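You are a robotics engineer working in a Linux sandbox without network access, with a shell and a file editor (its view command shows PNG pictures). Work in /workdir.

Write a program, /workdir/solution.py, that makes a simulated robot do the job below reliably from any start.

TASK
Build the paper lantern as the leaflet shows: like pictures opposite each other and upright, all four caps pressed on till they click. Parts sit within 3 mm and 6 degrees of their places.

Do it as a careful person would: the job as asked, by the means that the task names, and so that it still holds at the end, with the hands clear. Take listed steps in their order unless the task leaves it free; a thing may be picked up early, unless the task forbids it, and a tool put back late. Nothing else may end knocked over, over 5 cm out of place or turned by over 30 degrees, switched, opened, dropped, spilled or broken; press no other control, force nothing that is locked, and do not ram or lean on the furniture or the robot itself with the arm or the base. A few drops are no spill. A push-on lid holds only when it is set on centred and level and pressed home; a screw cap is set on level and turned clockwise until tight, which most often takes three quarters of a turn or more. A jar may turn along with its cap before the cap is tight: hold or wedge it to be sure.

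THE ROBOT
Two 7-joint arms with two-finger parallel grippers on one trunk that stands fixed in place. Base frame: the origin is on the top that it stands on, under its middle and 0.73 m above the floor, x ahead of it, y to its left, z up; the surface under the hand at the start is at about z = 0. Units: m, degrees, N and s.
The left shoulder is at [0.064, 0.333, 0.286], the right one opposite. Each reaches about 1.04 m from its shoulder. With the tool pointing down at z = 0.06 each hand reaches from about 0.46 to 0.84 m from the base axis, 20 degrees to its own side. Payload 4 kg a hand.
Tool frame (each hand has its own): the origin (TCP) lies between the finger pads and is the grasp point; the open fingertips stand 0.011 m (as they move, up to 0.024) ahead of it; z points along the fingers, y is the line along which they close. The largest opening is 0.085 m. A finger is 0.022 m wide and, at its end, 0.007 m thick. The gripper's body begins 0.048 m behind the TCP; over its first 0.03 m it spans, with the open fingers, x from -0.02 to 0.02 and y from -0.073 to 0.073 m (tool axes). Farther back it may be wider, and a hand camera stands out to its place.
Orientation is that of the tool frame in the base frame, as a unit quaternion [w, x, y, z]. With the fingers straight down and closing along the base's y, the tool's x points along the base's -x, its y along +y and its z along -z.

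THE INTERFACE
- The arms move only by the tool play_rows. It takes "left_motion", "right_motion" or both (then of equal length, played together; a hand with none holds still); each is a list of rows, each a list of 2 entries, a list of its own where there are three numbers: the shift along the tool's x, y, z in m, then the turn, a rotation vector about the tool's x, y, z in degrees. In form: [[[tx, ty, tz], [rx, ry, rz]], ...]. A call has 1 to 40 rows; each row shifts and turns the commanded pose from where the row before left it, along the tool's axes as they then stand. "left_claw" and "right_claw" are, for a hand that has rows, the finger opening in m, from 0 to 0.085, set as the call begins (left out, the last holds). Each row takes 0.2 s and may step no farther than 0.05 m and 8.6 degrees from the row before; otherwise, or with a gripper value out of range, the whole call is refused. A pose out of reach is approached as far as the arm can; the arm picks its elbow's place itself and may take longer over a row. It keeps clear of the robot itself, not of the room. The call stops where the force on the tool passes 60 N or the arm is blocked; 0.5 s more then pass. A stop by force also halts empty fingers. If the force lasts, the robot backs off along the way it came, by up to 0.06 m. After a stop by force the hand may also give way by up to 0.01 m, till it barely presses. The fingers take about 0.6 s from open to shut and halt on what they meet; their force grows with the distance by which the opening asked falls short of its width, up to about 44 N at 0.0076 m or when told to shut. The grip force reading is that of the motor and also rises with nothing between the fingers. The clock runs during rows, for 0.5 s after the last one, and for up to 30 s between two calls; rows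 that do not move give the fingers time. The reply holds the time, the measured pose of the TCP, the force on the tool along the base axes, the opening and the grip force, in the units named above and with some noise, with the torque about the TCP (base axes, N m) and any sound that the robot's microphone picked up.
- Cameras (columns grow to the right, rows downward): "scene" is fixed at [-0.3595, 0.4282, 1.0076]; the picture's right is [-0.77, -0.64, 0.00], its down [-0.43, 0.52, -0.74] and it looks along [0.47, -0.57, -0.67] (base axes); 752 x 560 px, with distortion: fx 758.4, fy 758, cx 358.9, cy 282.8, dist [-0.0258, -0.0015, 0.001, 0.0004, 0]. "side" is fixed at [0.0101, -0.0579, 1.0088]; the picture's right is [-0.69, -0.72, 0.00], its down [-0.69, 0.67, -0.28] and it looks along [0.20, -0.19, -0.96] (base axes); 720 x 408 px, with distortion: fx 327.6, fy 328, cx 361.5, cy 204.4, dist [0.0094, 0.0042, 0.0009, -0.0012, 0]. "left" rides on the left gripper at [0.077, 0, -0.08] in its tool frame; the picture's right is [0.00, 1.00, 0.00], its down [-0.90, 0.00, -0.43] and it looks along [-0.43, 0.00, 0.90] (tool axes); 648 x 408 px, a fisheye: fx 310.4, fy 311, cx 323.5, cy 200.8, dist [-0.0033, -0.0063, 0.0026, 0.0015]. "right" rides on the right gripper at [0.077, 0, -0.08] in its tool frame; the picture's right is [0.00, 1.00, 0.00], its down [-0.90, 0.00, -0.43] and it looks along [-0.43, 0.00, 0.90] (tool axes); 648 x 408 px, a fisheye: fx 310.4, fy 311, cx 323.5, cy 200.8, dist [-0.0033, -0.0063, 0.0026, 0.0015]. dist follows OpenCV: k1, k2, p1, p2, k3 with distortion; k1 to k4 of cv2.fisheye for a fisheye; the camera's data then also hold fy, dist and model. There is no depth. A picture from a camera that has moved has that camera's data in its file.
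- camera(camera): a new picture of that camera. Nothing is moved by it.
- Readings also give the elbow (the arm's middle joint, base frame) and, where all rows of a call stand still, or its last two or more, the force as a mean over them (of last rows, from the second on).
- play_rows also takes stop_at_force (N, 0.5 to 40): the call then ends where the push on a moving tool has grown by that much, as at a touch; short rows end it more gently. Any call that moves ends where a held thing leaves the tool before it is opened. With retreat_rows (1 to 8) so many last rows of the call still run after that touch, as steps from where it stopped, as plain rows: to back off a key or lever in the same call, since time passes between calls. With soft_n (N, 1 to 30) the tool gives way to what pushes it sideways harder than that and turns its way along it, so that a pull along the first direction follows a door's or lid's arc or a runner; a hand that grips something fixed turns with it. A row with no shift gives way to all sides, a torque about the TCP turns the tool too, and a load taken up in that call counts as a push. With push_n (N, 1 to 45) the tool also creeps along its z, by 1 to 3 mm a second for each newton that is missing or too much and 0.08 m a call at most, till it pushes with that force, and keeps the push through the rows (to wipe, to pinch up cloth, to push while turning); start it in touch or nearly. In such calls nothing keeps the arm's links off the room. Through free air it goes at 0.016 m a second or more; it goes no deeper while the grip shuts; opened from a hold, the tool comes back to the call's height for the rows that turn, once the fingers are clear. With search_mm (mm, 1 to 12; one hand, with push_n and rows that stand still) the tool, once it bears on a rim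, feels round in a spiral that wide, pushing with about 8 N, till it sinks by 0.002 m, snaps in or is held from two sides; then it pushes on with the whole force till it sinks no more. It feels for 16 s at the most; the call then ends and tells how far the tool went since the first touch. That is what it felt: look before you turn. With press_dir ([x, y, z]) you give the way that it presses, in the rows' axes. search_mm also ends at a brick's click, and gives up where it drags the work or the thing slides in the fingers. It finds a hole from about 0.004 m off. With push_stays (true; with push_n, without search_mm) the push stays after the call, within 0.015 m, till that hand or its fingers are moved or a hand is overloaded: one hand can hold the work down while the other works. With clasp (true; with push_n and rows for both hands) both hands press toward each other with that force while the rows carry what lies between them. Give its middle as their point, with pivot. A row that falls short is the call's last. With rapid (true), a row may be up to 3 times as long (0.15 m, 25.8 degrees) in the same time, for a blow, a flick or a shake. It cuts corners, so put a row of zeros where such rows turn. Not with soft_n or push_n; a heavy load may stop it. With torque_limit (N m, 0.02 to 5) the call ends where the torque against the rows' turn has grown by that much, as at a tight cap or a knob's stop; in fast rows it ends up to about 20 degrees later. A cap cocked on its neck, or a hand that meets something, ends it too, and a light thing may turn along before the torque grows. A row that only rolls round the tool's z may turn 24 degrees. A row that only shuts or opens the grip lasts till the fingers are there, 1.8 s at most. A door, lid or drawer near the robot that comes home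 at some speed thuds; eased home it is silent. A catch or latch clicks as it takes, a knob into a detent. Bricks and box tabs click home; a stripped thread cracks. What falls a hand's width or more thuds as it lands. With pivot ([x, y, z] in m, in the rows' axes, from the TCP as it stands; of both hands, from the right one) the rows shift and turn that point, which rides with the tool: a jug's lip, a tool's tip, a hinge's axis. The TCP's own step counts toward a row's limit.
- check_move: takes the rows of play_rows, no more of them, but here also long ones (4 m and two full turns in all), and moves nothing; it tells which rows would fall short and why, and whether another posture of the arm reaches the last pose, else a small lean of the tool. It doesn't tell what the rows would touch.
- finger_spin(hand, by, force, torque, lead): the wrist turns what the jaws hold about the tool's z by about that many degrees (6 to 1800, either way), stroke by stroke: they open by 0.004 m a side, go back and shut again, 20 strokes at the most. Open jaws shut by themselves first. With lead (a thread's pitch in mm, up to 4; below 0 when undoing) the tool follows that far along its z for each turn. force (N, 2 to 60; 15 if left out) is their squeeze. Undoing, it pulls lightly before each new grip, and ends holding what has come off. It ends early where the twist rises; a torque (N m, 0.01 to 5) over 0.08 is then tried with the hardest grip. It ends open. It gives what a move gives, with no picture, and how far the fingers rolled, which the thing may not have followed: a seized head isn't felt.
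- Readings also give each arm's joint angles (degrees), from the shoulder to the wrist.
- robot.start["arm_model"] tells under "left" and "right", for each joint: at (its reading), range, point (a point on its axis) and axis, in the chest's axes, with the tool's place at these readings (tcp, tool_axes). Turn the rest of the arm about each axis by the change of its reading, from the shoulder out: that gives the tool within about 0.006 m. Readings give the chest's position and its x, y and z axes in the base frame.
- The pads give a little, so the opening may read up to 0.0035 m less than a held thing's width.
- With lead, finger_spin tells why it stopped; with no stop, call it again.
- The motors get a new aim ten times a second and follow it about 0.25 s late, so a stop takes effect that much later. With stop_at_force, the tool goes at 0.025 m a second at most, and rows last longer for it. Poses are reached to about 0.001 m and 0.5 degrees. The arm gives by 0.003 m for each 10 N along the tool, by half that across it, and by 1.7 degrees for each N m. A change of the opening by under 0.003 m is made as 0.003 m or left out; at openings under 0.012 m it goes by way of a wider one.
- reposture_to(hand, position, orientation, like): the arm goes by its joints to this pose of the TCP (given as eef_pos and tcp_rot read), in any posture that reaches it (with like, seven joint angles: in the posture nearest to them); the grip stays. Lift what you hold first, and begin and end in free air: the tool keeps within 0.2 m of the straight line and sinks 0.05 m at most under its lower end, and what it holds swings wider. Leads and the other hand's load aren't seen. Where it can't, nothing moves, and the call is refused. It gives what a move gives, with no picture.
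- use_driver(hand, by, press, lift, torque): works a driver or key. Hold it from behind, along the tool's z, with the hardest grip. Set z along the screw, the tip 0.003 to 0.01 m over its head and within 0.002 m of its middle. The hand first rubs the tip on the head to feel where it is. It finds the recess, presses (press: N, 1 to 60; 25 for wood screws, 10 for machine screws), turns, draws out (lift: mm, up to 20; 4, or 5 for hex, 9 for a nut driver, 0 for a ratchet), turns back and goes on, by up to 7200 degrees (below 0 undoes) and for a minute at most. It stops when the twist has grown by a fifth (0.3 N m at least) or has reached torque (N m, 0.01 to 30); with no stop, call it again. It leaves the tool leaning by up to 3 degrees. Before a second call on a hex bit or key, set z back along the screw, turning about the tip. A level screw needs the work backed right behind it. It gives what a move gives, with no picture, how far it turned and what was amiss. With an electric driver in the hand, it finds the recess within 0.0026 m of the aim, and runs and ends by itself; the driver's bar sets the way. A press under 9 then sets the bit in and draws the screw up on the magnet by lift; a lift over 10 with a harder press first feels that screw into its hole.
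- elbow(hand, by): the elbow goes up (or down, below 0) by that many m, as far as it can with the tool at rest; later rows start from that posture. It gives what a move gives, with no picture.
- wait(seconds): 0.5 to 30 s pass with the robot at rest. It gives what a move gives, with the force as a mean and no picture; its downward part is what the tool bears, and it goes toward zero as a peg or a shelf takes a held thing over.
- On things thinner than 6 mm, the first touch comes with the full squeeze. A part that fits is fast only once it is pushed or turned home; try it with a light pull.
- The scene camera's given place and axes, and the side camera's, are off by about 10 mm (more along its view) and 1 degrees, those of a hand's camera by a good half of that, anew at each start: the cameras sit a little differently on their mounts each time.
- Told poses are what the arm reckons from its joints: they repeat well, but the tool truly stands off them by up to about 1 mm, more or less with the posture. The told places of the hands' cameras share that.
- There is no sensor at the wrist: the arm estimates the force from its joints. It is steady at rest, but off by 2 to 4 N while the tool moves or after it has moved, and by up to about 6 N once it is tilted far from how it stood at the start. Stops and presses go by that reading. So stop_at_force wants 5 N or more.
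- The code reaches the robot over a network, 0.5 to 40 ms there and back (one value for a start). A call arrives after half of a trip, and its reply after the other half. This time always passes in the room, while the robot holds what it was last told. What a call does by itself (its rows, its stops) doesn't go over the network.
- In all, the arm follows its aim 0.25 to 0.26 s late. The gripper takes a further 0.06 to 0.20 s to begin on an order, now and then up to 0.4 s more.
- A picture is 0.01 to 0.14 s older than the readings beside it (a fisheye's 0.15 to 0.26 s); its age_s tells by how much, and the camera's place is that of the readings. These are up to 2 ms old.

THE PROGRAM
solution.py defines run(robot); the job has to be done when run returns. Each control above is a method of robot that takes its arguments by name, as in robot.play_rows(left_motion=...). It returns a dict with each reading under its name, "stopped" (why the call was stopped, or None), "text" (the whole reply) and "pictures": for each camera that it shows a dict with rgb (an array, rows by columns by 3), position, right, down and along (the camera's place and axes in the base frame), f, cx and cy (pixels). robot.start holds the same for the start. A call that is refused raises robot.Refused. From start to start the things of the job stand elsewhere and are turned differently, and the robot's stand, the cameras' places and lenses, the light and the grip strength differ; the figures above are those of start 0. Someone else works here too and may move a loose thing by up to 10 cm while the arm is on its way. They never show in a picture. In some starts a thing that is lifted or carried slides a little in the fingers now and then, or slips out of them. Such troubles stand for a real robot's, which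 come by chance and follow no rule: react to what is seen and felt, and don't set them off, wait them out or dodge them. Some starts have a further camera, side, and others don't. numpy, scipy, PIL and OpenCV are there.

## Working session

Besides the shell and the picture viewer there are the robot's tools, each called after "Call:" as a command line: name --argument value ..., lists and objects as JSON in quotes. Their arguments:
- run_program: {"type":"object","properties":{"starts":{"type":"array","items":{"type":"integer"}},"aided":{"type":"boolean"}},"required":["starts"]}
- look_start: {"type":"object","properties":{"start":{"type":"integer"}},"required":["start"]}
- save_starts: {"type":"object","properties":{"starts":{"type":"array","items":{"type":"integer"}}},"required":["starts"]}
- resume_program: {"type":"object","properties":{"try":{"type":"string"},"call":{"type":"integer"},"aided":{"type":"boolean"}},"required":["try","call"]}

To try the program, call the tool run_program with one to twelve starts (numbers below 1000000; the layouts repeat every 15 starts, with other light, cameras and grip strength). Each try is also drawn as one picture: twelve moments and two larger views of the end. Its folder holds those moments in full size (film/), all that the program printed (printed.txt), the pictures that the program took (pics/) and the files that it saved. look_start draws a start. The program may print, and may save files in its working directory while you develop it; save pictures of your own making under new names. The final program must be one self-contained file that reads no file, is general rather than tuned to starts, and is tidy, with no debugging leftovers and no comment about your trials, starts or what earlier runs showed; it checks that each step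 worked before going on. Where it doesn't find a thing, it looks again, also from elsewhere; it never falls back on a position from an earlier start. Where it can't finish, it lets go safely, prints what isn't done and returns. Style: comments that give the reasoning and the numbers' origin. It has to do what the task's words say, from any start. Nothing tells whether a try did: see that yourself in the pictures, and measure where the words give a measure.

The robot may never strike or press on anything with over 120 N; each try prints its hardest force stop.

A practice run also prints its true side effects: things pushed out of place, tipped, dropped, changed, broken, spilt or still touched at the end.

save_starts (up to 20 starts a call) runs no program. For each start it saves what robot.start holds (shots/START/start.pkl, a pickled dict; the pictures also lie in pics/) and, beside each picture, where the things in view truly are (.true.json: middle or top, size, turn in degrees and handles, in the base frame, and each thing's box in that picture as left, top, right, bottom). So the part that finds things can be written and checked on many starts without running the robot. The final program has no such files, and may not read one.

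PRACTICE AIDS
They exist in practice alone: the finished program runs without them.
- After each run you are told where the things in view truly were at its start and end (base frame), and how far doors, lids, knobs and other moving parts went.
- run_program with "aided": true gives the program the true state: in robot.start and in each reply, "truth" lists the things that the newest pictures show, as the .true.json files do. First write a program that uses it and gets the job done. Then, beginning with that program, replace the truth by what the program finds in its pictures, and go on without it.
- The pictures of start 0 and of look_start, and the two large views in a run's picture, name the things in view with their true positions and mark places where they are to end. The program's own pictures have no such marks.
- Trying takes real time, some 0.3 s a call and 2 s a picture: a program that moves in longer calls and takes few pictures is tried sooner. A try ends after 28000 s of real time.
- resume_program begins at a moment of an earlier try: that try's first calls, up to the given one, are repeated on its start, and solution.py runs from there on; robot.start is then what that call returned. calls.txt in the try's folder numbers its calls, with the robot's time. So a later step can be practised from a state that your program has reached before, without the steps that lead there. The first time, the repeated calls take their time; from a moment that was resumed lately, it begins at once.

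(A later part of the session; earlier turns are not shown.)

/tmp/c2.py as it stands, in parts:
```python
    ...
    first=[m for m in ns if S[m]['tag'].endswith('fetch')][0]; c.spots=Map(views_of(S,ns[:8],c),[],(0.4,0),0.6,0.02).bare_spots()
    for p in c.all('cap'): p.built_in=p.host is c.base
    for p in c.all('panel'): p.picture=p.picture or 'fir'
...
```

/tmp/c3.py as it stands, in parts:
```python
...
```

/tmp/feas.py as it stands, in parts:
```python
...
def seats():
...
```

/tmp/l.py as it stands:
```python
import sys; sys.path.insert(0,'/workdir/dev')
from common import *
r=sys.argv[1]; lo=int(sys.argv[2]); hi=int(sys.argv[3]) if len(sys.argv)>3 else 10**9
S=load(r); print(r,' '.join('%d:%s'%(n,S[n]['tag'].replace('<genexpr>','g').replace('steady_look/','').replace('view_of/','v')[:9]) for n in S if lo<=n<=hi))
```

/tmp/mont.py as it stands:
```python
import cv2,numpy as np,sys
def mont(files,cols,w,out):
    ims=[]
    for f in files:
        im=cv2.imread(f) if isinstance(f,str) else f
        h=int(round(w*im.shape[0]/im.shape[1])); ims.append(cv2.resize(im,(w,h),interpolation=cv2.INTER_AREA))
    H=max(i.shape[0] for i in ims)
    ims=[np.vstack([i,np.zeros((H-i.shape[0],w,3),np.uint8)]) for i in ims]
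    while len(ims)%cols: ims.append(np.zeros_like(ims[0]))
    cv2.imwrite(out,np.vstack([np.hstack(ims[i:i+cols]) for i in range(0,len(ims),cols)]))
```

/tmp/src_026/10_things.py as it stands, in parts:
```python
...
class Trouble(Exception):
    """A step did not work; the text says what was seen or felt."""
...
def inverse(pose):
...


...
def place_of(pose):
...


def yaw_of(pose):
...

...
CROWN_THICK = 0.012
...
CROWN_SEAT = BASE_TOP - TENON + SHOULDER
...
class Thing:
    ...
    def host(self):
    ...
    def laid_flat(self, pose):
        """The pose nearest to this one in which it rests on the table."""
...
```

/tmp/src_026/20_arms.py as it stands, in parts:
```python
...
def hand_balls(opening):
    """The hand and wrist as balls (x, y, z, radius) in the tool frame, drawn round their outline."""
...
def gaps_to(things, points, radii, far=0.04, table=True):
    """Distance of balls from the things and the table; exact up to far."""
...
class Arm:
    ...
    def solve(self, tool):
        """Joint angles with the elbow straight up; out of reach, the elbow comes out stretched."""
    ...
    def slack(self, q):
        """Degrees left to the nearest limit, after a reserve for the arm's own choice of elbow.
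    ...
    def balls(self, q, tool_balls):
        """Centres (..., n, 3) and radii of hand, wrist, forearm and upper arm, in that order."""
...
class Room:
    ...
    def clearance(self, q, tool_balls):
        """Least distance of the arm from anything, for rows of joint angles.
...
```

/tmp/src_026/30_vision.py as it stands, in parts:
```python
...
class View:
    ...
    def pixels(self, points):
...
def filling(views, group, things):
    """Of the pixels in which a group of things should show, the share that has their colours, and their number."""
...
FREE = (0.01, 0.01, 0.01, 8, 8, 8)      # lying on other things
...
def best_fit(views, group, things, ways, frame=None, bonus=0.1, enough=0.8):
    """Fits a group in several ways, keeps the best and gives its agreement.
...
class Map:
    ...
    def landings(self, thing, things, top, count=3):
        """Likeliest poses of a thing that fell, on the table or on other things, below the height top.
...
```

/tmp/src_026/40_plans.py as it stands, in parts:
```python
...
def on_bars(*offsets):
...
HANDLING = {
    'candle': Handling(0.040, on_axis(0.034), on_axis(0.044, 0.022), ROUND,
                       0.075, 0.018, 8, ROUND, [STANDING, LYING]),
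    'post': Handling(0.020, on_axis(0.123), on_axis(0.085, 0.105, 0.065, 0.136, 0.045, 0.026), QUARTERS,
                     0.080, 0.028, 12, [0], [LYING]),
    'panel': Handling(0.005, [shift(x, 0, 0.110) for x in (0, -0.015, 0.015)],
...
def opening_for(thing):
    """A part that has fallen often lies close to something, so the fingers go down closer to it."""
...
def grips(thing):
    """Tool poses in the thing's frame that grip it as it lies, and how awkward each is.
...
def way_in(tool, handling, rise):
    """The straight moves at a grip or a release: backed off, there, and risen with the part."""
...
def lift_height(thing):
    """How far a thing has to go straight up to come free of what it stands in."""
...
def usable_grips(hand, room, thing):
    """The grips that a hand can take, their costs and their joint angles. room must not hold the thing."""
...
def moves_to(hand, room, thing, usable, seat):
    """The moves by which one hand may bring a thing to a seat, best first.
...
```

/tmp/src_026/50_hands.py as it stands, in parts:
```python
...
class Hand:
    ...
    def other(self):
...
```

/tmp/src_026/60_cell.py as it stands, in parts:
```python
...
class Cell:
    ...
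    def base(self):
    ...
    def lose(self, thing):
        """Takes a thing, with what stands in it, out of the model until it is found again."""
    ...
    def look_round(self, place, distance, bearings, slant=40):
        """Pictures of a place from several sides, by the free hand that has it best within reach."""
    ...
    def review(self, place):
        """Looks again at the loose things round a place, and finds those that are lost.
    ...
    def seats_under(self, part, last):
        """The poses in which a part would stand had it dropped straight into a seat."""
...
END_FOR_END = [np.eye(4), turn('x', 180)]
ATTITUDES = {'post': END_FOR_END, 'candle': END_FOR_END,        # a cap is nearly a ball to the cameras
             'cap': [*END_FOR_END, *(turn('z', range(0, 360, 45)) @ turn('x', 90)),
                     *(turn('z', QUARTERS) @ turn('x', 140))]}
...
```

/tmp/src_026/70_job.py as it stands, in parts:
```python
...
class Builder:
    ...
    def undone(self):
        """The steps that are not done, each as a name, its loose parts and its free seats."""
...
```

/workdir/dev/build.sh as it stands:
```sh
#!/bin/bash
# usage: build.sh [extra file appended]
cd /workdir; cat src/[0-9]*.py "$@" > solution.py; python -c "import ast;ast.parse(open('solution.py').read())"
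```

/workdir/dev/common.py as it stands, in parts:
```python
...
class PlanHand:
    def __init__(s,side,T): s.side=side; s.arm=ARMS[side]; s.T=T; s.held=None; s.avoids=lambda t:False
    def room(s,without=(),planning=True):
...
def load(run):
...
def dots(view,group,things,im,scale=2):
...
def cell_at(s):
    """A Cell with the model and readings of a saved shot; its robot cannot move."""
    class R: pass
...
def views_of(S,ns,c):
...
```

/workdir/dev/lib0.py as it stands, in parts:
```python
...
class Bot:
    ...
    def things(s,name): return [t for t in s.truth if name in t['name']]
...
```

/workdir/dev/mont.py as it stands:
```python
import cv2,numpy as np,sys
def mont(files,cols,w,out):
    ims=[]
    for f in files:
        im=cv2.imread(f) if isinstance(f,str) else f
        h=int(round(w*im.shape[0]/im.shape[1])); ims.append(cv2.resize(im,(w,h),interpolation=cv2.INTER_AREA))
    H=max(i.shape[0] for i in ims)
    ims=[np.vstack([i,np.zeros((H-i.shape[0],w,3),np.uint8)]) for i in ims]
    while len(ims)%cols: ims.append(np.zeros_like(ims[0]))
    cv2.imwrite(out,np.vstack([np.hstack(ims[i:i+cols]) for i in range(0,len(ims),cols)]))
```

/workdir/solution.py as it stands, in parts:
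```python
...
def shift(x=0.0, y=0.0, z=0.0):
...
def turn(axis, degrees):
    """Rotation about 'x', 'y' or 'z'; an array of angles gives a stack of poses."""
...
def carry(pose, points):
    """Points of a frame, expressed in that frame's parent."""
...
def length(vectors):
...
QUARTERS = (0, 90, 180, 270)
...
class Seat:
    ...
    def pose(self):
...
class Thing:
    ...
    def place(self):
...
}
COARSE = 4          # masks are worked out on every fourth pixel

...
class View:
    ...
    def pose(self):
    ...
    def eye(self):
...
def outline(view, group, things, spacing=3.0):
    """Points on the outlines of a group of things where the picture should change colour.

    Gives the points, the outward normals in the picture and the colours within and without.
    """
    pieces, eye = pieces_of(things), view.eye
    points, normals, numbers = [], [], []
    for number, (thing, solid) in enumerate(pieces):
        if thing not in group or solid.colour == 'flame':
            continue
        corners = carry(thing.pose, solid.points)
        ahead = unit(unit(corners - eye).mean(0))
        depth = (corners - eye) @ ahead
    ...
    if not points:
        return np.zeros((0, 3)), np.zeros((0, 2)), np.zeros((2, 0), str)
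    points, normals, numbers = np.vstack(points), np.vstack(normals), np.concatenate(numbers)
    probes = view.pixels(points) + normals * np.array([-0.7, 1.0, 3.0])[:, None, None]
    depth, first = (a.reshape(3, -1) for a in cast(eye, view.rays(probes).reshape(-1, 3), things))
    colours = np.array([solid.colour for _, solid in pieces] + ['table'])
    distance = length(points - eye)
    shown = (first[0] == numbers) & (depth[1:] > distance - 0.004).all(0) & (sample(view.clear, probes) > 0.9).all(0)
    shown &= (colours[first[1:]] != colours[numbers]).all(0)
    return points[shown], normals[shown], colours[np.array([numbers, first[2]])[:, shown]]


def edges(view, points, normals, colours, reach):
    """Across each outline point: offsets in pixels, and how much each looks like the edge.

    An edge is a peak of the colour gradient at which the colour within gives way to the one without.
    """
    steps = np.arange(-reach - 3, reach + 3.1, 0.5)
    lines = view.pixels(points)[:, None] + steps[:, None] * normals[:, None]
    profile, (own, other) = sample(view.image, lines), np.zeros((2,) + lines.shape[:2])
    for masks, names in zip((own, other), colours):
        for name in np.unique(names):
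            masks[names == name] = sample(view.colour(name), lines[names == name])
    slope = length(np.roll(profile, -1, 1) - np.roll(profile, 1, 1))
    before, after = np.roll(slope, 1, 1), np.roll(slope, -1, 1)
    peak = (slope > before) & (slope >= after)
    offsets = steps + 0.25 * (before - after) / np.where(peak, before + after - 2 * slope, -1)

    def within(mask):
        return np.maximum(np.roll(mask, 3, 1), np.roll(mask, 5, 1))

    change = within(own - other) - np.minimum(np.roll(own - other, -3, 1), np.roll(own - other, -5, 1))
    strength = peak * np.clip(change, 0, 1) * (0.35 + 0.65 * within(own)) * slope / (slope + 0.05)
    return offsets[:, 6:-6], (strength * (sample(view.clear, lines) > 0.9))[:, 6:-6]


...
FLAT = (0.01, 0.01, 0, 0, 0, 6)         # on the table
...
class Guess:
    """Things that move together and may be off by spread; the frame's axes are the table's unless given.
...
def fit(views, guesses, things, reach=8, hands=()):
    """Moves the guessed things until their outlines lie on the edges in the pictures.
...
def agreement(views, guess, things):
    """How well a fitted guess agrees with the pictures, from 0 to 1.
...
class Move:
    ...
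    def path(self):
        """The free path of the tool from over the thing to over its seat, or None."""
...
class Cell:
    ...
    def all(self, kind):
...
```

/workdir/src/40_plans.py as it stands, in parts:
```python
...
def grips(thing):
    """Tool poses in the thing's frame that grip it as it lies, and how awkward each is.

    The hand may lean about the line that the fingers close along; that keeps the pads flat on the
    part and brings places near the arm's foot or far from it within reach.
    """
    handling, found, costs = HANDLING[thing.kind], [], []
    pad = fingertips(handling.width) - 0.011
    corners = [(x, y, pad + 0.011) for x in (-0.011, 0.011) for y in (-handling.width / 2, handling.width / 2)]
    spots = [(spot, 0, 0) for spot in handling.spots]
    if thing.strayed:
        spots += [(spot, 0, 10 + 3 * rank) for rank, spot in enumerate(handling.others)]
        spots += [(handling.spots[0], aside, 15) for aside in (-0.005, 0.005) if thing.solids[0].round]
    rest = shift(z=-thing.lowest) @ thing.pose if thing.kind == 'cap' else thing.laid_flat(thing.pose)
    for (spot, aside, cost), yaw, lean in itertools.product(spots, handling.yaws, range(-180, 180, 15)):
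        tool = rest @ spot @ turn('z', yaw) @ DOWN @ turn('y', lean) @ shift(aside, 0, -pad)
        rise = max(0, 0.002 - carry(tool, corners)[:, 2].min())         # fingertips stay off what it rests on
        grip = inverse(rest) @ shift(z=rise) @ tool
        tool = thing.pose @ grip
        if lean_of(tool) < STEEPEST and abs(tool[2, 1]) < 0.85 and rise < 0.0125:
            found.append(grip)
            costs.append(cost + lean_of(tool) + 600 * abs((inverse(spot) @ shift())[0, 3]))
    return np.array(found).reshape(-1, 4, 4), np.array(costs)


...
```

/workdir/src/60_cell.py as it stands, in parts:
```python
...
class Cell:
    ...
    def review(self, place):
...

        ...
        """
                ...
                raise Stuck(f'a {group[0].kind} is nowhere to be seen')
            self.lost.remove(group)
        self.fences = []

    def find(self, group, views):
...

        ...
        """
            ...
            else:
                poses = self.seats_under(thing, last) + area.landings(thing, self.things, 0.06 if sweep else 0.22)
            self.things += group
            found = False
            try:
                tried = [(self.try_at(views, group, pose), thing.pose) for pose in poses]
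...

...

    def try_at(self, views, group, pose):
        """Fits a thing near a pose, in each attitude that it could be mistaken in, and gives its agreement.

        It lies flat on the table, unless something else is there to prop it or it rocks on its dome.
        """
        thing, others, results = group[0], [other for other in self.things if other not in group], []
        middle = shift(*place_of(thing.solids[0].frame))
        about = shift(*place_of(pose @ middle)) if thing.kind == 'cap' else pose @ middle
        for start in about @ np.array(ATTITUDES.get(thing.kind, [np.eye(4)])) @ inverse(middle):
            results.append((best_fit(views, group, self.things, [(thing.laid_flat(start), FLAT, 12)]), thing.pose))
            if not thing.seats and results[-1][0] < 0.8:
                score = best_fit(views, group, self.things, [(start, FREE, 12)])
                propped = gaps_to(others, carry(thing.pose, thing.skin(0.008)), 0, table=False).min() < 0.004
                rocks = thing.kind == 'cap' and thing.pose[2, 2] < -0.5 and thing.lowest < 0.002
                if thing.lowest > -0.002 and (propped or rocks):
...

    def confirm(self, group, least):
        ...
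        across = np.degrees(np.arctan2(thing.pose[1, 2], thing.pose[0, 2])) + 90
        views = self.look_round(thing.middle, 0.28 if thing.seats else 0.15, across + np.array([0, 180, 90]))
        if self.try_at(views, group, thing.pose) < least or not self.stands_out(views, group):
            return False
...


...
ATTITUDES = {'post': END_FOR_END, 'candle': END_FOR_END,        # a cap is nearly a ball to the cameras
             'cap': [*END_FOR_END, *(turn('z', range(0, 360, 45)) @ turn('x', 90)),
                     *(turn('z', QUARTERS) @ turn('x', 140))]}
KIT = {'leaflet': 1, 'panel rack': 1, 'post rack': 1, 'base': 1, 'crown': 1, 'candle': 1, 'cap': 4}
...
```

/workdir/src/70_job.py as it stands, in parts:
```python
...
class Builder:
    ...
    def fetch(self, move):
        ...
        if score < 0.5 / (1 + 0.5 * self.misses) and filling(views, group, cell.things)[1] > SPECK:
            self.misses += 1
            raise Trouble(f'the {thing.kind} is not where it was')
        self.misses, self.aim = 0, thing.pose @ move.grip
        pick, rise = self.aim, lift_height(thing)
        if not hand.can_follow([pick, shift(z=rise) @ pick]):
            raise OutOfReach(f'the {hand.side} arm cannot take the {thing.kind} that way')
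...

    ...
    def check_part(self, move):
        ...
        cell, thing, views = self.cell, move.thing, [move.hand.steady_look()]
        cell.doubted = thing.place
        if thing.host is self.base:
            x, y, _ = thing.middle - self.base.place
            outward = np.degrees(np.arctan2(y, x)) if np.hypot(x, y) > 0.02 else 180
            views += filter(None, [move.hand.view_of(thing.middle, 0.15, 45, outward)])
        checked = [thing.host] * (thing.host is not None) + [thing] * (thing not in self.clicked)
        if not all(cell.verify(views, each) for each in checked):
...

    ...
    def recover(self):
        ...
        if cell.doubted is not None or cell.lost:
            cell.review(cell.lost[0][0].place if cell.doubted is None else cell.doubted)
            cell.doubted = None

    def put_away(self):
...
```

View /tmp/v.png

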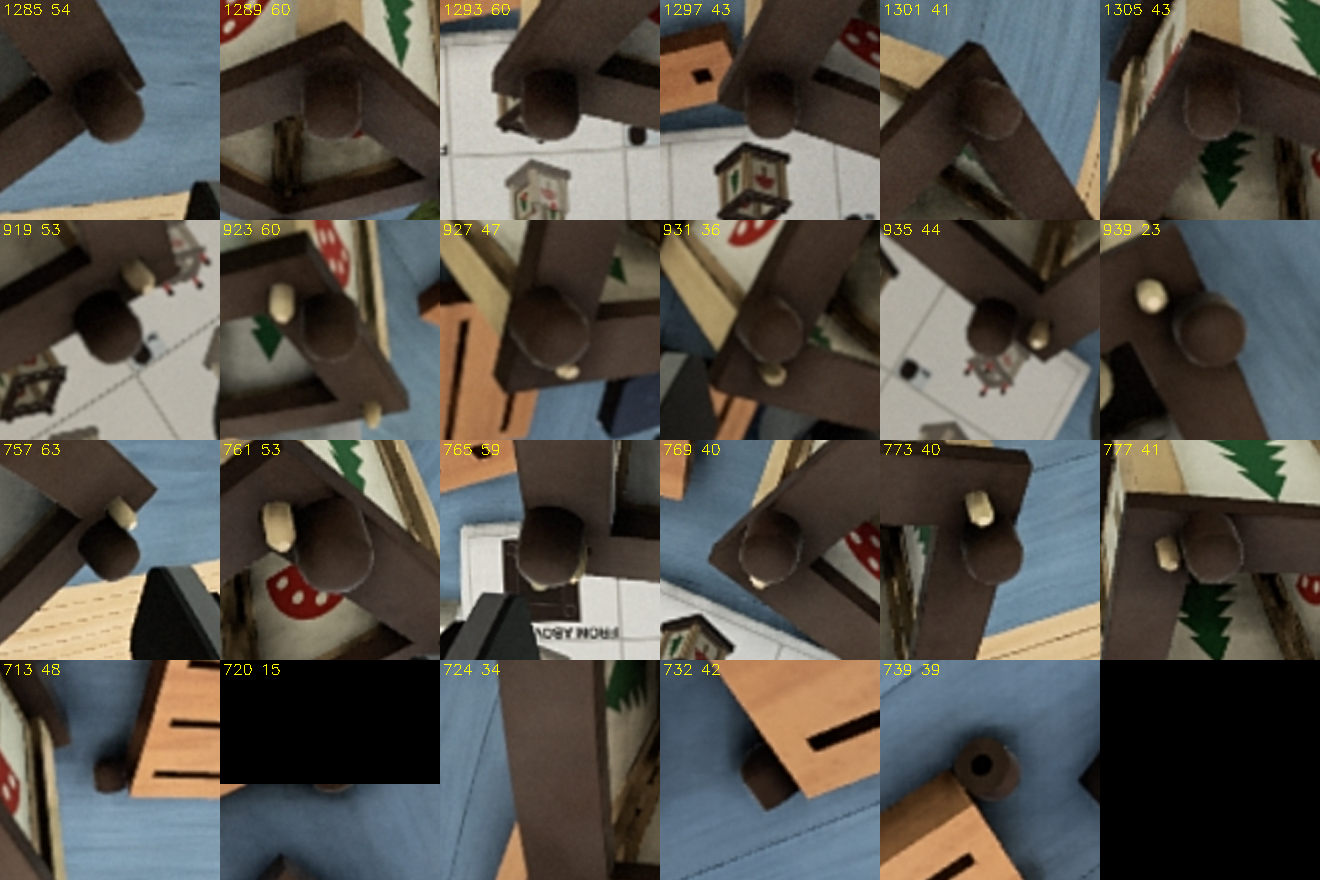

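```bash
cd /workdir; export OPENBLAS_NUM_THREADS=1; python - <<'E'
import sys; sys.path.insert(0,'dev'); from ed import *
sub(V,"""    shown &= (colours[first[1:]] != colours[numbers]).all(0)
""","""    owners = np.array([thing for thing, _ in pieces] + [None])
    shaded = np.array([thing.kind == 'cap' and thing.strayed for thing, _ in pieces])[numbers]
    shown &= ((colours[first[1:]] != colours[numbers]) | shaded & (owners[first[1:]] != owners[numbers])).all(0)
""")
sub(V,"""    Gives the points, the outward normals in the picture and the colours within and without.
""","""    Gives the points, the outward normals in the picture and the colours within and without. A cap that
    has strayed may lie on the crown or the base, from which only its shading sets it off.
""")
sub(V,"""    strength = peak * np.clip(change, 0, 1) * (0.35 + 0.65 * within(own)) * slope / (slope + 0.05)
""","""    strength = np.clip(change, 0, 1) * (0.35 + 0.65 * within(own)) * slope / (slope + 0.05)
    shading = np.interp(slope / (length(profile) + 0.1), SHADING, (0, 0.6)) * within(own)
    strength = peak * np.where(np.equal(*colours)[:, None], shading, strength)
""")
sub(V,"""COARSE = 4 ""","""SHADING = (0.04, 0.1)      # change of brightness from pixel to pixel that is above the grain, and that is an edge
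COARSE = 4 """)
E
dev/build.sh
cat > /tmp/b1.py <<'E'
import sys; sys.path.insert(0,'/workdir/dev')
from common import *
import solution
for run,ns,p in (('026_start62',(1297,1301,1305),(0.4,0.291,0.182)),('026_start62',(1472,1476,1480),(0.4,0.291,0.182)),('026_start64',(931,935,939),(0.18,-0.136,0.18)),('026_start64',(919,923,927),(0.18,-0.136,0.18)),('026_start65',(769,773,777),(0.45,0.299,0.18)),('026_start65',(757,761,765),(0.45,0.299,0.18))):
    S=load(run); c=cell_at(S[ns[-1]]); views=views_of(S,ns,c); p=np.array(p)
    c.things=[t for t in c.things if not(t.kind=='cap' and t.host is None and t.place[2]>0.1)]
    th=Thing('cap',np.eye(4)); th.strayed=True; c.things.append(th); cr=c.all('crown')[0]
    ring=[carry(cr.pose@turn('z',a),[(x,0.061,0.012)])[0] for a in QUARTERS for x in (-0.035,0,0.035,0.058)]
    ring=[q for q in ring if 0.025<length(q+(0,0,.011)-p)<0.13 and all(length(q-t.place)>0.02 for t in c.all('cap'))]
    for sh in ((0.02,0.06),(0.03,0.08),(0.04,0.1),(0.06,0.12)):
        solution.SHADING=sh; out=[]
        for q in [p-(0.002,0.001,0.011)]+ring:
            th.pose=shift(*q); g=fit(views,[Guess([th],FLAT)],c.things,6); out.append((agreement(views,g,c.things),g.points))
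            if len(out)==1: e=(th.middle-p)*1e3
        print(run,sh,'true %.2f(%d)'%out[0],e.round(1),'phantoms',' '.join('%.2f'%o[0] for o in out[1:]))
E
python /tmp/b1.py
```

```text
026_start62 (0.02, 0.06) true 0.78(99) [ 0.3 -0.4 -0. ] phantoms 0.34 0.21 0.32 0.36 0.20 0.39
026_start62 (0.03, 0.08) true 0.73(99) [ 0.3 -0.3 -0. ] phantoms 0.28 0.15 0.31 0.30 0.15 0.30
026_start62 (0.04, 0.1) true 0.69(99) [ 0.4 -0.4 -0. ] phantoms 0.26 0.15 0.26 0.31 0.13 0.30
026_start62 (0.06, 0.12) true 0.64(99) [ 0.4 -0.4 -0. ] phantoms 0.15 0.15 0.21 0.32 0.15 0.30
026_start62 (0.02, 0.06) true 0.85(99) [ 0.1 -0.1 -0. ] phantoms 0.31 0.28 0.34 0.36 0.21 0.37
026_start62 (0.03, 0.08) true 0.82(99) [ 0.1 -0.1 -0. ] phantoms 0.26 0.21 0.27 0.28 0.21 0.22
026_start62 (0.04, 0.1) true 0.81(99) [ 0.1 -0.1 -0. ] phantoms 0.25 0.21 0.28 0.21 0.21 0.21
026_start62 (0.06, 0.12) true 0.76(99) [ 0.1 -0.1 -0. ] phantoms 0.27 0.17 0.22 0.18 0.19 0.22
026_start64 (0.02, 0.06) true 0.79(98) [-0.6 -0.3 -0. ] phantoms 0.22 0.17 0.15 0.20 0.10 0.31 0.21 0.18
026_start64 (0.03, 0.08) true 0.78(98) [-0.5 -0.2 -0. ] phantoms 0.19 0.17 0.15 0.18 0.08 0.32 0.19 0.17
026_start64 (0.04, 0.1) true 0.77(98) [-0.6 -0.3 -0. ] phantoms 0.19 0.17 0.15 0.17 0.08 0.24 0.21 0.20
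026_start64 (0.06, 0.12) true 0.77(98) [-0.6 -0.3 -0. ] phantoms 0.18 0.17 0.16 0.15 0.07 0.22 0.21 0.21
026_start64 (0.02, 0.06) true 0.79(62) [ 0.6 -0.2 -0. ] phantoms 0.31 0.25 0.25 0.14 0.13 0.32 0.10 0.19 0.15
026_start64 (0.03, 0.08) true 0.81(62) [ 0.6 -0.2 -0. ] phantoms 0.23 0.26 0.26 0.13 0.10 0.27 0.09 0.19 0.12
026_start64 (0.04, 0.1) true 0.77(62) [ 0.6 -0.2 -0. ] phantoms 0.22 0.25 0.25 0.13 0.10 0.26 0.08 0.19 0.12
026_start64 (0.06, 0.12) true 0.80(62) [ 0.6 -0.2 -0. ] phantoms 0.21 0.28 0.25 0.12 0.10 0.19 0.09 0.18 0.09
026_start65 (0.02, 0.06) true 0.79(103) [ 0.7 -0.4 -0. ] phantoms 0.24 0.14 0.18 0.21 0.17 0.11 0.21 0.17 0.17 0.19
026_start65 (0.03, 0.08) true 0.79(103) [ 0.7 -0.3 -0. ] phantoms 0.18 0.15 0.15 0.19 0.13 0.12 0.18 0.17 0.15 0.14
026_start65 (0.04, 0.1) true 0.78(103) [ 0.7 -0.3 -0. ] phantoms 0.18 0.15 0.16 0.18 0.12 0.14 0.20 0.19 0.14 0.12
026_start65 (0.06, 0.12) true 0.71(103) [ 0.7 -0.3 -0. ] phantoms 0.17 0.15 0.12 0.18 0.12 0.11 0.20 0.15 0.14 0.11
026_start65 (0.02, 0.06) true 0.81(94) [ 1.   0.1 -0. ] phantoms 0.15 0.12 0.20 0.15 0.13 0.15 0.16 0.14 0.12 0.04
026_start65 (0.03, 0.08) true 0.81(94) [ 1.   0.1 -0. ] phantoms 0.17 0.12 0.20 0.15 0.10 0.14 0.13 0.12 0.13 0.06
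026_start65 (0.04, 0.1) true 0.81(94) [ 1.   0.1 -0. ] phantoms 0.17 0.12 0.17 0.13 0.10 0.13 0.12 0.10 0.13 0.05
026_start65 (0.06, 0.12) true 0.81(94) [ 1.   0.1 -0. ] phantoms 0.16 0.14 0.16 0.13 0.09 0.13 0.13 0.08 0.11 0.07
```

```bash
cd /workdir; export OPENBLAS_NUM_THREADS=1; python - <<'E'
import sys; sys.path.insert(0,'dev'); from ed import *
sub(V,"SHADING = (0.04, 0.1)      #","SHADING = (0.03, 0.08)      #")
sub(C,"""                poses = self.seats_under(thing, last) + area.landings(thing, self.things, 0.06 if sweep else 0.22)
""","""                poses = self.seats_under(thing, last) + area.landings(thing, self.things, 0.06 if sweep else 0.22)
                if thing.kind == 'cap' and not sweep:
                    poses.append(self.on_crown(views, thing))
""")
sub(C,"""    def try_at(self, views, group, pose):
        \"\"\"Fits a thing near a pose, in each attitude that it could be mistaken in, and gives its agreement.

        It lies flat on the table, unless something else is there to prop it or it rocks on its dome.
        \"\"\"
""","""    def on_crown(self, views, cap):
        \"\"\"The likeliest pose of a cap had it fallen onto the crown, where its colour does not give it away.\"\"\"
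        poses = self.all('crown')[0].pose @ on_bars(*np.arange(-0.06, 0.06, 0.01)) @ shift(z=CROWN_THICK / 2)
        ways = [(pose, FLAT, 6) for pose in poses
                if all(length(place_of(pose) - other.place) > 0.025 for other in self.all('cap'))]
        best_fit(views, [cap], self.things + [cap], ways, bonus=0)
        return cap.pose

    def try_at(self, views, group, pose):
        \"\"\"Fits a thing near a pose, in each attitude that it could be mistaken in, and gives its agreement.

        It lies flat on the table or, a cap, on the crown, unless something props it or it rocks on its dome.
        \"\"\"
""")
sub(C,"""        for start in about @ np.array(ATTITUDES.get(thing.kind, [np.eye(4)])) @ inverse(middle):
            results.append((best_fit(views, group, self.things, [(thing.laid_flat(start), FLAT, 12)]), thing.pose))
""","""        ground = (CROWN_SEAT + CROWN_THICK) * (thing.kind == 'cap' and pose[2, 3] > CROWN_SEAT)
        for start in about @ np.array(ATTITUDES.get(thing.kind, [np.eye(4)])) @ inverse(middle):
            flat = shift(z=ground) @ thing.laid_flat(start)
            results.append((best_fit(views, group, self.things, [(flat, FLAT, 12)]), thing.pose))
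""")
sub(C,"thing.pose[2, 2] < -0.5 and thing.lowest < 0.002","thing.pose[2, 2] < -0.25 and thing.lowest < ground + 0.002")
sub(C,"""             'cap': [*END_FOR_END, *(turn('z', range(0, 360, 45)) @ turn('x', 90)),
                     *(turn('z', QUARTERS) @ turn('x', 140))]}""","""             'cap': END_FOR_END + [turn('z', yaw + tilt) @ turn('x', tilt)
                                   for tilt, step in ((90, 45), (118, 45), (150, 90)) for yaw in range(0, 360, step)]}""")
E
dev/build.sh
python /tmp/l.py 026_start60 702 800
cat > /tmp/a1.py <<'E'
import sys; sys.path.insert(0,'/workdir/dev')
from common import *
run=sys.argv[1]; S=load(run); ns=list(map(int,sys.argv[2:])); c=cell_at(S[ns[-1]]); views=views_of(S,ns,c)
x=[x for n in ns for x in S[n]['truth'] if x['name']=='post cap' and x['tilt']>5][0]; print(x['centre'],x['yaw'],x['tilt'])
c.things=[t for t in c.things if not(t.kind=='cap' and length(t.middle-x['centre'])<0.03)]
th=Thing('cap',np.eye(4)); th.strayed=True; c.things.append(th); t=time.time()
s=c.try_at(views,[th],shift(*x['centre'])@shift(0.002,-0.001,-0.011)); print('%.2f'%s,'tilt %.0f'%np.degrees(np.arccos(th.pose[2,2])),th.pose[:3,2],(th.middle-x['centre'])*1e3,'%.1fs'%(time.time()-t))
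ims=[]
for v in views:
    uv=v.pixels(np.array(x['centre'])); im=dots(v,[th],c.things,cv2.resize(np.uint8(255*(v.rgb[:,:,::-1]/255)**0.6),None,fx=5,fy=5,interpolation=cv2.INTER_CUBIC),5); im=np.pad(im,((150,150),(150,150),(0,0))); u,w=np.int32(uv*5); ims.append(im[w:w+300,u:u+300])
cv2.imwrite('/tmp/a_%s.png'%run[-2:],np.hstack(ims))
E
grep -n "confirm\|fetch\|look_at_held cap\|MOVE\|Going" runs/026_start60/printed.txt | awk -F'[][]' '$2>702 && $2<800' | cut -c1-130 | awk '{k=$3 $4; if(k==p) n++; else n=0; p=k; if(n<2) print}'
```

```text
026_start60 713:view_of 720:view_of 724:view_of 732:view_of 739:view_of 743:view_of 747:fetch 753:view_of 757:view_of 761:view_of 769:fetch 784:look_at_h 788:look_at_h
232:    [743] confirm cap(1) 0.60 by [-6.4 -0.5 -0. ] 0.0 err [-0.4 -0.1  0. ] 0.1 t117 
233:    [743] confirm cap(1) 0.65 by [0.8 0.2 1.2] 0.6 err [0.4 0.1 1.3] -0.3 t117 
260:MOVE [743] t=1062 right cap [ 0.351 -0.054  0.   ] to base cost 1 lean 0/0 cpu 2.9
261:    [747] fetch cap(1) 0.50 by [-0.2  0.4  0. ] 0.0 err [-0.5  0.3  0. ] 0.1 t117 
266:MOVE [761] t=1091 left cap [ 0.351 -0.054  0.   ] to base cost 0 lean 0/0 cpu 1.5
267:    [769] fetch cap(1) 0.40 by [0.3 0.2 0. ] 0.0 err [0.3 0.1 0. ] 0.1 t117 
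268:    [784] look_at_held cap(1) 0.27 by [ 0.   0.1 -0.2] 0.0 err [2.1 0.5 0.5] -0.1 t114 
269:    [788] look_at_held cap(1) 0.48 by [ 0.   0.1 -0.2] 0.0 err [2.2 0.2 0.4] -0.1 t111 
```

```bash
cd /workdir; export OPENBLAS_NUM_THREADS=1; python /tmp/a1.py 026_start60 732 739 743; python /tmp/a1.py 026_start60 753 757 761; python /tmp/a1.py 026_start60 732 739 743; python /tmp/c3.py 026_start67
```

```text
[0.351, -0.054, 0.011] 126.0 117
0.64 tilt 90 [-0.296 -0.955 -0.   ] [1.6   1.087 0.   ] 3.6s
[0.351, -0.054, 0.011] 126.0 117
0.59 tilt 90 [ 0.954 -0.3   -0.   ] [2.695 0.913 0.   ] 3.3s
[0.351, -0.054, 0.011] 126.0 117
0.64 tilt 90 [-0.296 -0.955 -0.   ] [1.6   1.087 0.   ] 2.6s
026_start67 276 [[ 1.    -0.003 -0.     0.176]
 [ 0.003  1.     0.     0.119]
 [-0.     0.     1.     0.   ]
 [ 0.     0.     0.     1.   ]]
   left usable 0 []
   right usable 0 []
```

View /tmp/a_60.png

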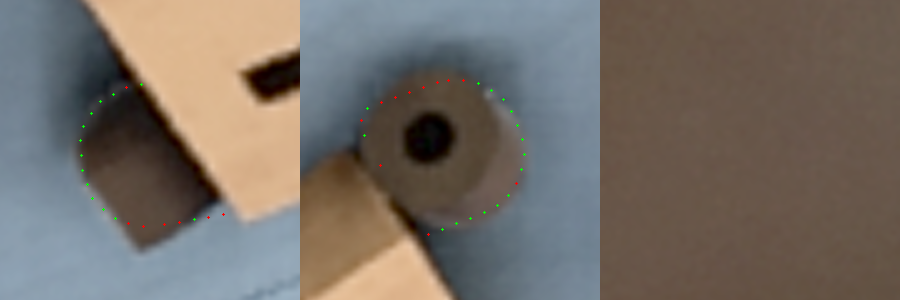

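```bash
cd /workdir; export OPENBLAS_NUM_THREADS=1; cat > /tmp/a2.py <<'E'
import sys; sys.path.insert(0,'/workdir/dev')
from common import *
run=sys.argv[1]; S=load(run); ns=list(map(int,sys.argv[2:])); c=cell_at(S[ns[-1]]); views=views_of(S,ns,c)
x=[x for n in ns for x in S[n]['truth'] if x['name']=='post cap' and x['tilt']>5][0]; print(x)
c.things=[t for t in c.things if not(t.kind=='cap' and length(t.middle-x['centre'])<0.03)]
th=Thing('cap',np.eye(4)); th.strayed=True; c.things.append(th); R=[]
for tilt in (90,105,118,135,150):
  for az in range(0,360,30):
    th.pose=shift(*x['centre'])@turn('z',az)@turn('y',tilt)@shift(z=-0.011); g=fit(views,[Guess([th],FREE)],c.things,12)
    R.append((round(agreement(views,g,c.things),2),tilt,az,g.points,round(g.share,2),round(filling(views,[th],c.things)[0],2),round(np.degrees(np.arccos(th.pose[2,2]))),round(np.degrees(np.arctan2(th.pose[1,2],th.pose[0,2]))),round(th.lowest*1e3,1),(th.middle-x['centre'])*1e3,th.pose))
R.sort(key=lambda r:-r[0])
for r in R[:12]: print(*r[:-1])
th.pose=R[0][-1]; ims=[]
for v in views:
    uv=v.pixels(np.array(x['centre'])); im=dots(v,[th],c.things,cv2.resize(np.uint8(255*(v.rgb[:,:,::-1]/255)**0.6),None,fx=5,fy=5,interpolation=cv2.INTER_CUBIC),5); im=np.pad(im,((150,150),(150,150),(0,0))); u,w=np.int32(uv*5); ims.append(im[w:w+300,u:u+300])
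cv2.imwrite('/tmp/a_%s.png'%run[-2:],np.hstack(ims))
E
python /tmp/a2.py 026_start60 753 757 761;  python /tmp/a2.py 026_start60 732 739 743
```

```text
{'name': 'post cap', 'centre': [0.351, -0.054, 0.011], 'size': [0.022, 0.022, 0.022], 'yaw': 126.0, 'tilt': 117, 'foot_top_z': [-0.008, 0.03]}
0.67 118 180 73 0.68 0.97 117 -177 -1.5 [0.995 0.582 0.59 ]
0.63 105 180 71 0.65 0.96 107 -179 -1.3 [0.807 0.257 0.097]
0.62 90 330 65 0.65 0.95 90 -29 -1.1 [ 1.917  0.906 -1.104]
0.61 105 300 65 0.63 0.94 105 -59 -2.1 [ 1.499  0.835 -0.811]
0.59 90 180 70 0.6 0.96 92 -179 -1.0 [ 0.012  0.142 -0.724]
0.59 118 210 72 0.6 0.96 119 -151 0.2 [1.882 1.173 2.381]
0.59 135 210 76 0.61 0.96 133 -153 -0.6 [1.628 1.047 1.899]
0.58 90 0 70 0.59 0.97 89 0 0.1 [ 3.962 -0.123  0.187]
0.57 90 240 63 0.57 0.96 89 -121 -0.6 [ 1.195  2.207 -0.476]
0.57 135 180 77 0.6 0.93 134 -177 -0.7 [1.486 0.558 1.746]
0.56 105 90 72 0.57 0.96 105 90 -3.2 [ 2.876  0.406 -1.849]
0.56 105 330 72 0.58 0.94 105 -30 -1.6 [ 1.705  0.672 -0.234]
{'name': 'post cap', 'centre': [0.351, -0.054, 0.011], 'size': [0.022, 0.022, 0.022], 'yaw': 126.0, 'tilt': 117, 'foot_top_z': [-0.008, 0.03]}
0.76 105 90 55 0.82 0.93 103 90 0.1 [1.162 1.432 1.326]
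0.67 118 180 64 0.72 0.92 116 -175 -0.4 [0.762 0.848 1.626]
0.66 90 90 52 0.71 0.92 92 90 -0.3 [ 2.276  2.271 -0.136]
0.63 105 180 64 0.67 0.92 106 -178 -0.8 [-0.222  0.298  0.578]
0.62 90 240 49 0.65 0.93 90 -120 0.3 [1.445 1.881 0.329]
0.6 90 120 52 0.62 0.95 91 119 -2.4 [ 2.415  1.935 -2.352]
0.6 90 270 51 0.63 0.94 88 -88 0.8 [-0.28   1.091  1.09 ]
0.58 118 90 54 0.61 0.92 117 90 -2.0 [2.064 0.086 0.085]
0.57 150 60 63 0.59 0.94 149 61 -3.7 [ 0.394  1.491 -1.473]
0.56 105 120 55 0.58 0.93 104 119 -3.2 [ 2.269  1.446 -1.93 ]
0.56 105 210 60 0.58 0.92 105 -150 -0.2 [0.882 2.089 1.08 ]
0.56 118 210 61 0.59 0.92 119 -151 0.7 [2.334 1.621 2.852]
```

```bash
cd /workdir; export OPENBLAS_NUM_THREADS=1; cat > /tmp/c4.py <<'E'
import sys; sys.path.insert(0,'/workdir/dev')
from common import *
r=sys.argv[1]
S=load(r); ns=list(S); n=ns[-1]; c=cell_at(S[n]); b=Builder(c)
th=[t for t in c.all('cap') if t.host is None][-1]; th.strayed=True
print('base',c.base.place,yaw_of(c.base.pose),'cap in base',carry(inverse(c.base.pose),[th.place]))
print([(t.kind,t.place[:2].round(3).tolist()) for t in c.things if t.host is None and length(t.place-th.place)<0.4])
H=HANDLING['cap']; balls=hand_balls(opening_for(th)); held,costs=grips(th); picks=way_in(th.pose@held,H,lift_height(th))
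for h in c.hands:
    room=h.room([th],planning=True); q=room.arm.solve(picks); sl=room.arm.slack(q).min(1); cl=room.clearance(q,balls).min(1)
    pts,rad=room.arm.balls(q[:,2],balls); rad=rad+np.clip(0.25*(rad-0.008),0,0.008); g=gaps_to(room.things,pts,rad)
    print(h.side,'slack ok',(sl>0).sum(),'clear ok',(cl>0.001).sum(),'things ok',(g.min(1)>0.001).sum())
    for i in np.argsort(-np.minimum(cl*1000,sl))[:5]: print('  ',picks[i,2][:3,2],'y',picks[i,2][:3,1],'slack %.0f clear %.4f things %.4f ball %d'%(sl[i],cl[i],g[i].min(),g[i].argmin()),q[i,2].round())
    print('  by things')
    for i in np.argsort(-g.min(1))[:5]: print('  ',picks[i,2][:3,2],'y',picks[i,2][:3,1],'slack %.0f clear %.4f things %.4f ball %d'%(sl[i],cl[i],g[i].min(),g[i].argmin()),q[i,2].round())
E
python /tmp/c4.py 026_start67
```

```text
base [0.195 0.023 0.   ] 3.9679844130660302 cap in base [[-0.012  0.098  0.   ]]
[('leaflet', [0.504, -0.013]), ('panel rack', [0.283, 0.31]), ('post rack', [0.257, -0.178]), ('base', [0.195, 0.023]), ('cap', [0.176, 0.119])]
left slack ok 78 clear ok 0 things ok 3
   [-0.431 -0.751 -0.5  ] y [-0.867  0.498  0.   ] slack -6 clear -0.0051 things -0.0051 ball 2 [   7.   64.    0.  139.  -68.   48. -155.]
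   [-0.431 -0.751 -0.5  ] y [-0.867  0.498  0.   ] slack -6 clear -0.0048 things -0.0041 ball 43 [   7.   64.    0.  139.  -67.   48. -156.]
   [-0.352 -0.613 -0.707] y [-0.867  0.498  0.   ] slack -9 clear -0.0065 things -0.0065 ball 2 [  -4.   52.    0.  147.  -85.   40. -152.]
   [-0.249 -0.434 -0.866] y [ 0.867 -0.498 -0.   ] slack -9 clear 0.0001 things 0.0001 ball 15 [ -19.   41.    0.  151. -100.   30.   24.]
   [-0.352 -0.613 -0.707] y [ 0.867 -0.498 -0.   ] slack -6 clear -0.0093 things -0.0093 ball 41 [ -4.  52.   0. 147. -85.  40.  28.]
  by things
   [ 0.001 -0.5   -0.866] y [ 1.     0.003 -0.   ] slack -49 clear -0.0276 things 0.0035 ball 2 [ -21.   58.    0.  170. -149.   64.   51.]
   [ 0.001 -0.5   -0.866] y [ 1.     0.003 -0.   ] slack -49 clear -0.0256 things 0.0035 ball 2 [ -23.   57.    0.  169. -149.   63.   49.]
   [ 0.002 -0.707 -0.707] y [-1.    -0.003  0.   ] slack -33 clear -0.0410 things 0.0034 ball 0 [   9.   83.    0.  170. -133.   72.  -96.]
   [ 0.002 -0.707 -0.707] y [-1.    -0.003  0.   ] slack -33 clear -0.0416 things 0.0008 ball 2 [   7.   83.    0.  170. -133.   74.  -97.]
   [-0.249 -0.434 -0.866] y [ 0.867 -0.498 -0.   ] slack -9 clear 0.0001 things 0.0001 ball 15 [ -19.   41.    0.  151. -100.   30.   24.]
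right slack ok 178 clear ok 0 things ok 4
   [-0.249 -0.434 -0.866] y [ 0.867 -0.498 -0.   ] slack 21 clear 0.0001 things 0.0001 ball 15 [71. 62.  0. 64.  6. 83.  9.]
   [-0.249 -0.434 -0.866] y [ 0.867 -0.498 -0.   ] slack 22 clear -0.0035 things -0.0035 ball 15 [72. 62.  0. 65.  6. 83.  9.]
   [-0.249 -0.434 -0.866] y [ 0.867 -0.498 -0.   ] slack 22 clear -0.0071 things -0.0071 ball 15 [72. 61.  0. 67.  6. 82.  9.]
   [-0.352 -0.613 -0.707] y [-0.867  0.498  0.   ] slack -8 clear -0.0065 things -0.0065 ball 2 [  71.   75.    0.   43.    8.  106. -170.]
   [ 0.434 -0.249 -0.866] y [0.498 0.867 0.   ] slack 45 clear -0.0082 things -0.0082 ball 13 [ 93.  53.   0.  88. -29.  60. -38.]
  by things
   [ 0.001 -0.5   -0.866] y [ 1.     0.003 -0.   ] slack 21 clear -0.0118 things 0.0035 ball 17 [79. 62.  0. 64. -5. 83. -9.]
   [ 0.001 -0.5   -0.866] y [ 1.     0.003 -0.   ] slack 22 clear -0.0109 things 0.0035 ball 17 [79. 62.  0. 65. -5. 83. -9.]
   [ 0.002 -0.707 -0.707] y [-1.    -0.003  0.   ] slack -10 clear -0.0228 things 0.0034 ball 0 [ 80.  76.   0.  41.  -7. 107. 171.]
   [ 0.251 -0.432 -0.866] y [0.865 0.502 0.   ] slack 30 clear -0.0767 things 0.0019 ball 0 [ 87.  58.   0.  73. -17.  75. -25.]
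   [ 0.002 -0.707 -0.707] y [-1.    -0.003  0.   ] slack -8 clear -0.0226 things 0.0008 ball 2 [ 80.  75.   0.  43.  -7. 106. 171.]
```

```bash
cd /workdir; export OPENBLAS_NUM_THREADS=1; python - <<'E'
import sys; sys.path.insert(0,'dev'); from ed import *
sub(P,"""    spots = [(spot, 0, 0) for spot in handling.spots]
    if thing.strayed:
        spots += [(spot, 0, 10 + 3 * rank) for rank, spot in enumerate(handling.others)]
        spots += [(handling.spots[0], aside, 15) for aside in (-0.005, 0.005) if thing.solids[0].round]
""","""    spots, yaws = [(spot, 0, 0) for spot in handling.spots], handling.yaws
    if thing.strayed:       # it may lie in a tight place, so it gets more choice
        spots += [(spot, 0, 10 + 3 * rank) for rank, spot in enumerate(handling.others)]
        if thing.solids[0].round:
            spots, yaws = spots + [(handling.spots[0], aside, 15) for aside in (-0.005, 0.005)], range(0, 360, 10)
""")
sub(P,"itertools.product(spots, handling.yaws, range(-180, 180, 15))","itertools.product(spots, yaws, range(-180, 180, 15))")
sub(C,"""        views = self.look_round(thing.middle, 0.28 if thing.seats else 0.15, across + np.array([0, 180, 90]))
""","""        distance = 0.28 if thing.seats else 0.11 if thing.kind == 'cap' else 0.15
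        views = self.look_round(thing.middle, distance, across + np.array(QUARTERS))
""")
sub(J,"""            self.misses += 1
            raise Trouble(f'the {thing.kind} is not where it was')
        self.misses, self.aim""","""            self.misses += 1
            if thing.strayed and thing.host is None:        # it may lie in another attitude than was thought
                cell.lose(thing)
            raise Trouble(f'the {thing.kind} is not where it was')
        self.misses, self.aim""")
sub(J,"""        cell.doubted = thing.place
        if thing.host is self.base:
""","""        cell.doubted = thing.place
        if thing.kind == 'cap' and thing.host is None:      # let go from over the table, it may roll or tip
            cell.lose(thing)
            return cell.review(thing.place)
        if thing.host is self.base:
""")
sub(J,"""            cell.review(cell.lost[0][0].place if cell.doubted is None else cell.doubted)
            cell.doubted = None
""","""            cell.review(cell.lost[0][0].place if cell.doubted is None else cell.doubted)
""")
sub(C,"""            self.lost.remove(group)
        self.fences = []
""","""            self.lost.remove(group)
        self.fences, self.doubted = [], None
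""")
E
dev/build.sh; python /tmp/c2.py 026_start67; sed -i 's/def __init__(s,side,T): s.side=side/def __init__(s,side,T): s.side=side/' dev/common.py; cat /tmp/f1.py
```

```text
026_start67 neither arm can bring the cap to its place 0.9s
import sys; sys.path.insert(0,'/workdir/dev')
from common import *
for s in range(15):
    T=full_layout(s); H=[PlanHand(k,T) for k in('left','right')]; base=[t for t in T if t.kind=='base'][0]; out=[]; t0=time.time()
    for kind,pic,nums in STEPS:
        seats=[base.seats[kind][n] for n in nums]; parts=[t for t in T if t.kind==kind and t.picture==pic]
        while seats:
            m=best_move(H,parts,seats)
            if m is None:
                out.append('%s!NONE'%kind); p=parts[0]; st=seats[0]; p.pose=st.pose; p.seat=st; parts.remove(p); seats.remove(st); continue
            L=m.path(); Z=np.vstack(L)[:,2,3]; out.append('%s%s%.0f/%d/%.0f/%.0f'%(kind[:3],m.hand.side[0].upper(),lean_of(m.goal@m.grip),len(L),100*roundabout(L),100*(Z.max()-max(Z[0],Z[-1])))); m.thing.pose=m.goal; m.thing.seat=m.seat; parts.remove(m.thing); seats.remove(m.seat)
    print(s,' '.join(out),'%.0fs'%(time.time()-t0),flush=True)
```

```bash
cd /workdir; export OPENBLAS_NUM_THREADS=1; sed -i "s/    for p in c.all('cap'): p.built_in=p.host is c.base/    for p in c.all('cap'): p.built_in=p.host is c.base\n    c.things[-1].strayed=True/" /tmp/c2.py; python /tmp/c2.py 026_start67; python /tmp/c4.py 026_start67 | tail -12
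```

```text
026_start67 neither arm can bring the cap to its place 0.8s
right slack ok 536 clear ok 4 things ok 15
   [-0.085 -0.493 -0.866] y [ 0.985 -0.171 -0.   ] slack 20 clear 0.0035 things 0.0035 ball 17 [77. 63.  0. 63. -2. 84. -3.]
   [-0.17  -0.47  -0.866] y [ 0.941 -0.339 -0.   ] slack 20 clear 0.0025 things 0.0025 ball 15 [74. 63.  0. 63.  2. 84.  3.]
   [-0.085 -0.493 -0.866] y [ 0.985 -0.171 -0.   ] slack 20 clear 0.0012 things 0.0012 ball 15 [77. 62.  0. 64. -2. 84. -3.]
   [-0.249 -0.434 -0.866] y [ 0.867 -0.498 -0.   ] slack 21 clear 0.0001 things 0.0001 ball 15 [71. 62.  0. 64.  6. 83.  9.]
   [-0.17  -0.47  -0.866] y [ 0.941 -0.339 -0.   ] slack 20 clear -0.0014 things -0.0014 ball 15 [74. 62.  0. 64.  2. 84.  3.]
  by things
   [ 0.172 -0.469 -0.866] y [0.939 0.345 0.   ] slack 26 clear -0.0693 things 0.0035 ball 17 [ 84.  60.   0.  69. -13.  79. -20.]
   [-0.085 -0.493 -0.866] y [ 0.985 -0.171 -0.   ] slack 20 clear 0.0035 things 0.0035 ball 17 [77. 63.  0. 63. -2. 84. -3.]
   [ 0.001 -0.5   -0.866] y [ 1.     0.003 -0.   ] slack 21 clear -0.0118 things 0.0035 ball 17 [79. 62.  0. 64. -5. 83. -9.]
   [ 0.088 -0.492 -0.866] y [0.984 0.176 0.   ] slack 24 clear -0.0416 things 0.0035 ball 17 [ 82.  61.   0.  67.  -9.  81. -15.]
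   [ 0.088 -0.492 -0.866] y [0.984 0.176 0.   ] slack 23 clear -0.0437 things 0.0035 ball 17 [ 82.  61.   0.  66.  -9.  81. -15.]
```

```bash
cd /workdir; export OPENBLAS_NUM_THREADS=1; python /tmp/c3.py 026_start67; cat > /tmp/c5.py <<'E'
import sys; sys.path.insert(0,'/workdir/dev')
from common import *
r=sys.argv[1]
S=load(r); ns=list(S); n=ns[-1]; c=cell_at(S[n]); b=Builder(c)
print([(t.kind,t.host and t.host.kind,t.strayed) for t in c.things[-6:]])
th=[t for t in c.all('cap') if t.host is None][-1]; th.strayed=True
for p in c.all('cap'): p.built_in=p.host is c.base
for p in c.all('panel'): p.picture=p.picture or 'fir'
print(b.undone())
h=c.hands[1]; room=h.room([th],planning=True); u=usable_grips(h,room,th)
for s in c.base.seats['cap']:
    M=list(moves_to(h,room,th,u,s)); print(place_of(s.pose),len(M),[m.path() is not None for m in M[:3]])
E
python /tmp/c5.py 026_start67
```

```text
026_start67 828 [[ 1.    -0.003 -0.     0.176]
 [ 0.003  1.     0.     0.119]
 [-0.     0.     1.     0.   ]
 [ 0.     0.     0.     1.   ]]
   left usable 0 []
   right usable 3 [30.0]
      [ 0.359 -0.     0.009] [0. 0. 1.] 7
      [0.359 0.1   0.009] [0. 0. 1.] 10
      [0.279 0.16  0.009] [0. 0. 1.] 14
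      [ 0.359 -0.2    0.009] [0. 0. 1.] 14
      [0.439 0.26  0.009] [0. 0. 1.] 6
      [0.179 0.16  0.009] [0. 0. 1.] 10
      [ 0.419 -0.28   0.009] [0. 0. 1.] 12
      [ 0.139 -0.14   0.009] [0. 0. 1.] 4
      [ 0.359 -0.191  0.02 ] [ 0. -1.  0.] 2
      [ 0.419 -0.271  0.02 ] [ 0. -1.  0.] 3
      [ 0.149 -0.139  0.02 ] [-1.  0.  0.] 3
[('paper box', None, np.False_), ('candle', 'base', np.False_), ('cap', 'base', np.False_), ('cap', 'base', np.False_), ('cap', None, np.False_), ('cap', 'base', np.False_)]
[('put in 1 cap', [<solution.Thing object at 0x7ff8f5e3d4f0>], [<solution.Seat object at 0x7ff8f5d912e0>])]
[ 0.141 -0.039  0.169] 23 [True, True, True]
[ 0.257 -0.031  0.169] 34 [True, True, True]
[0.249 0.085 0.169] 33 [True, True, True]
[0.133 0.077 0.169] 21 [True, True, True]
```

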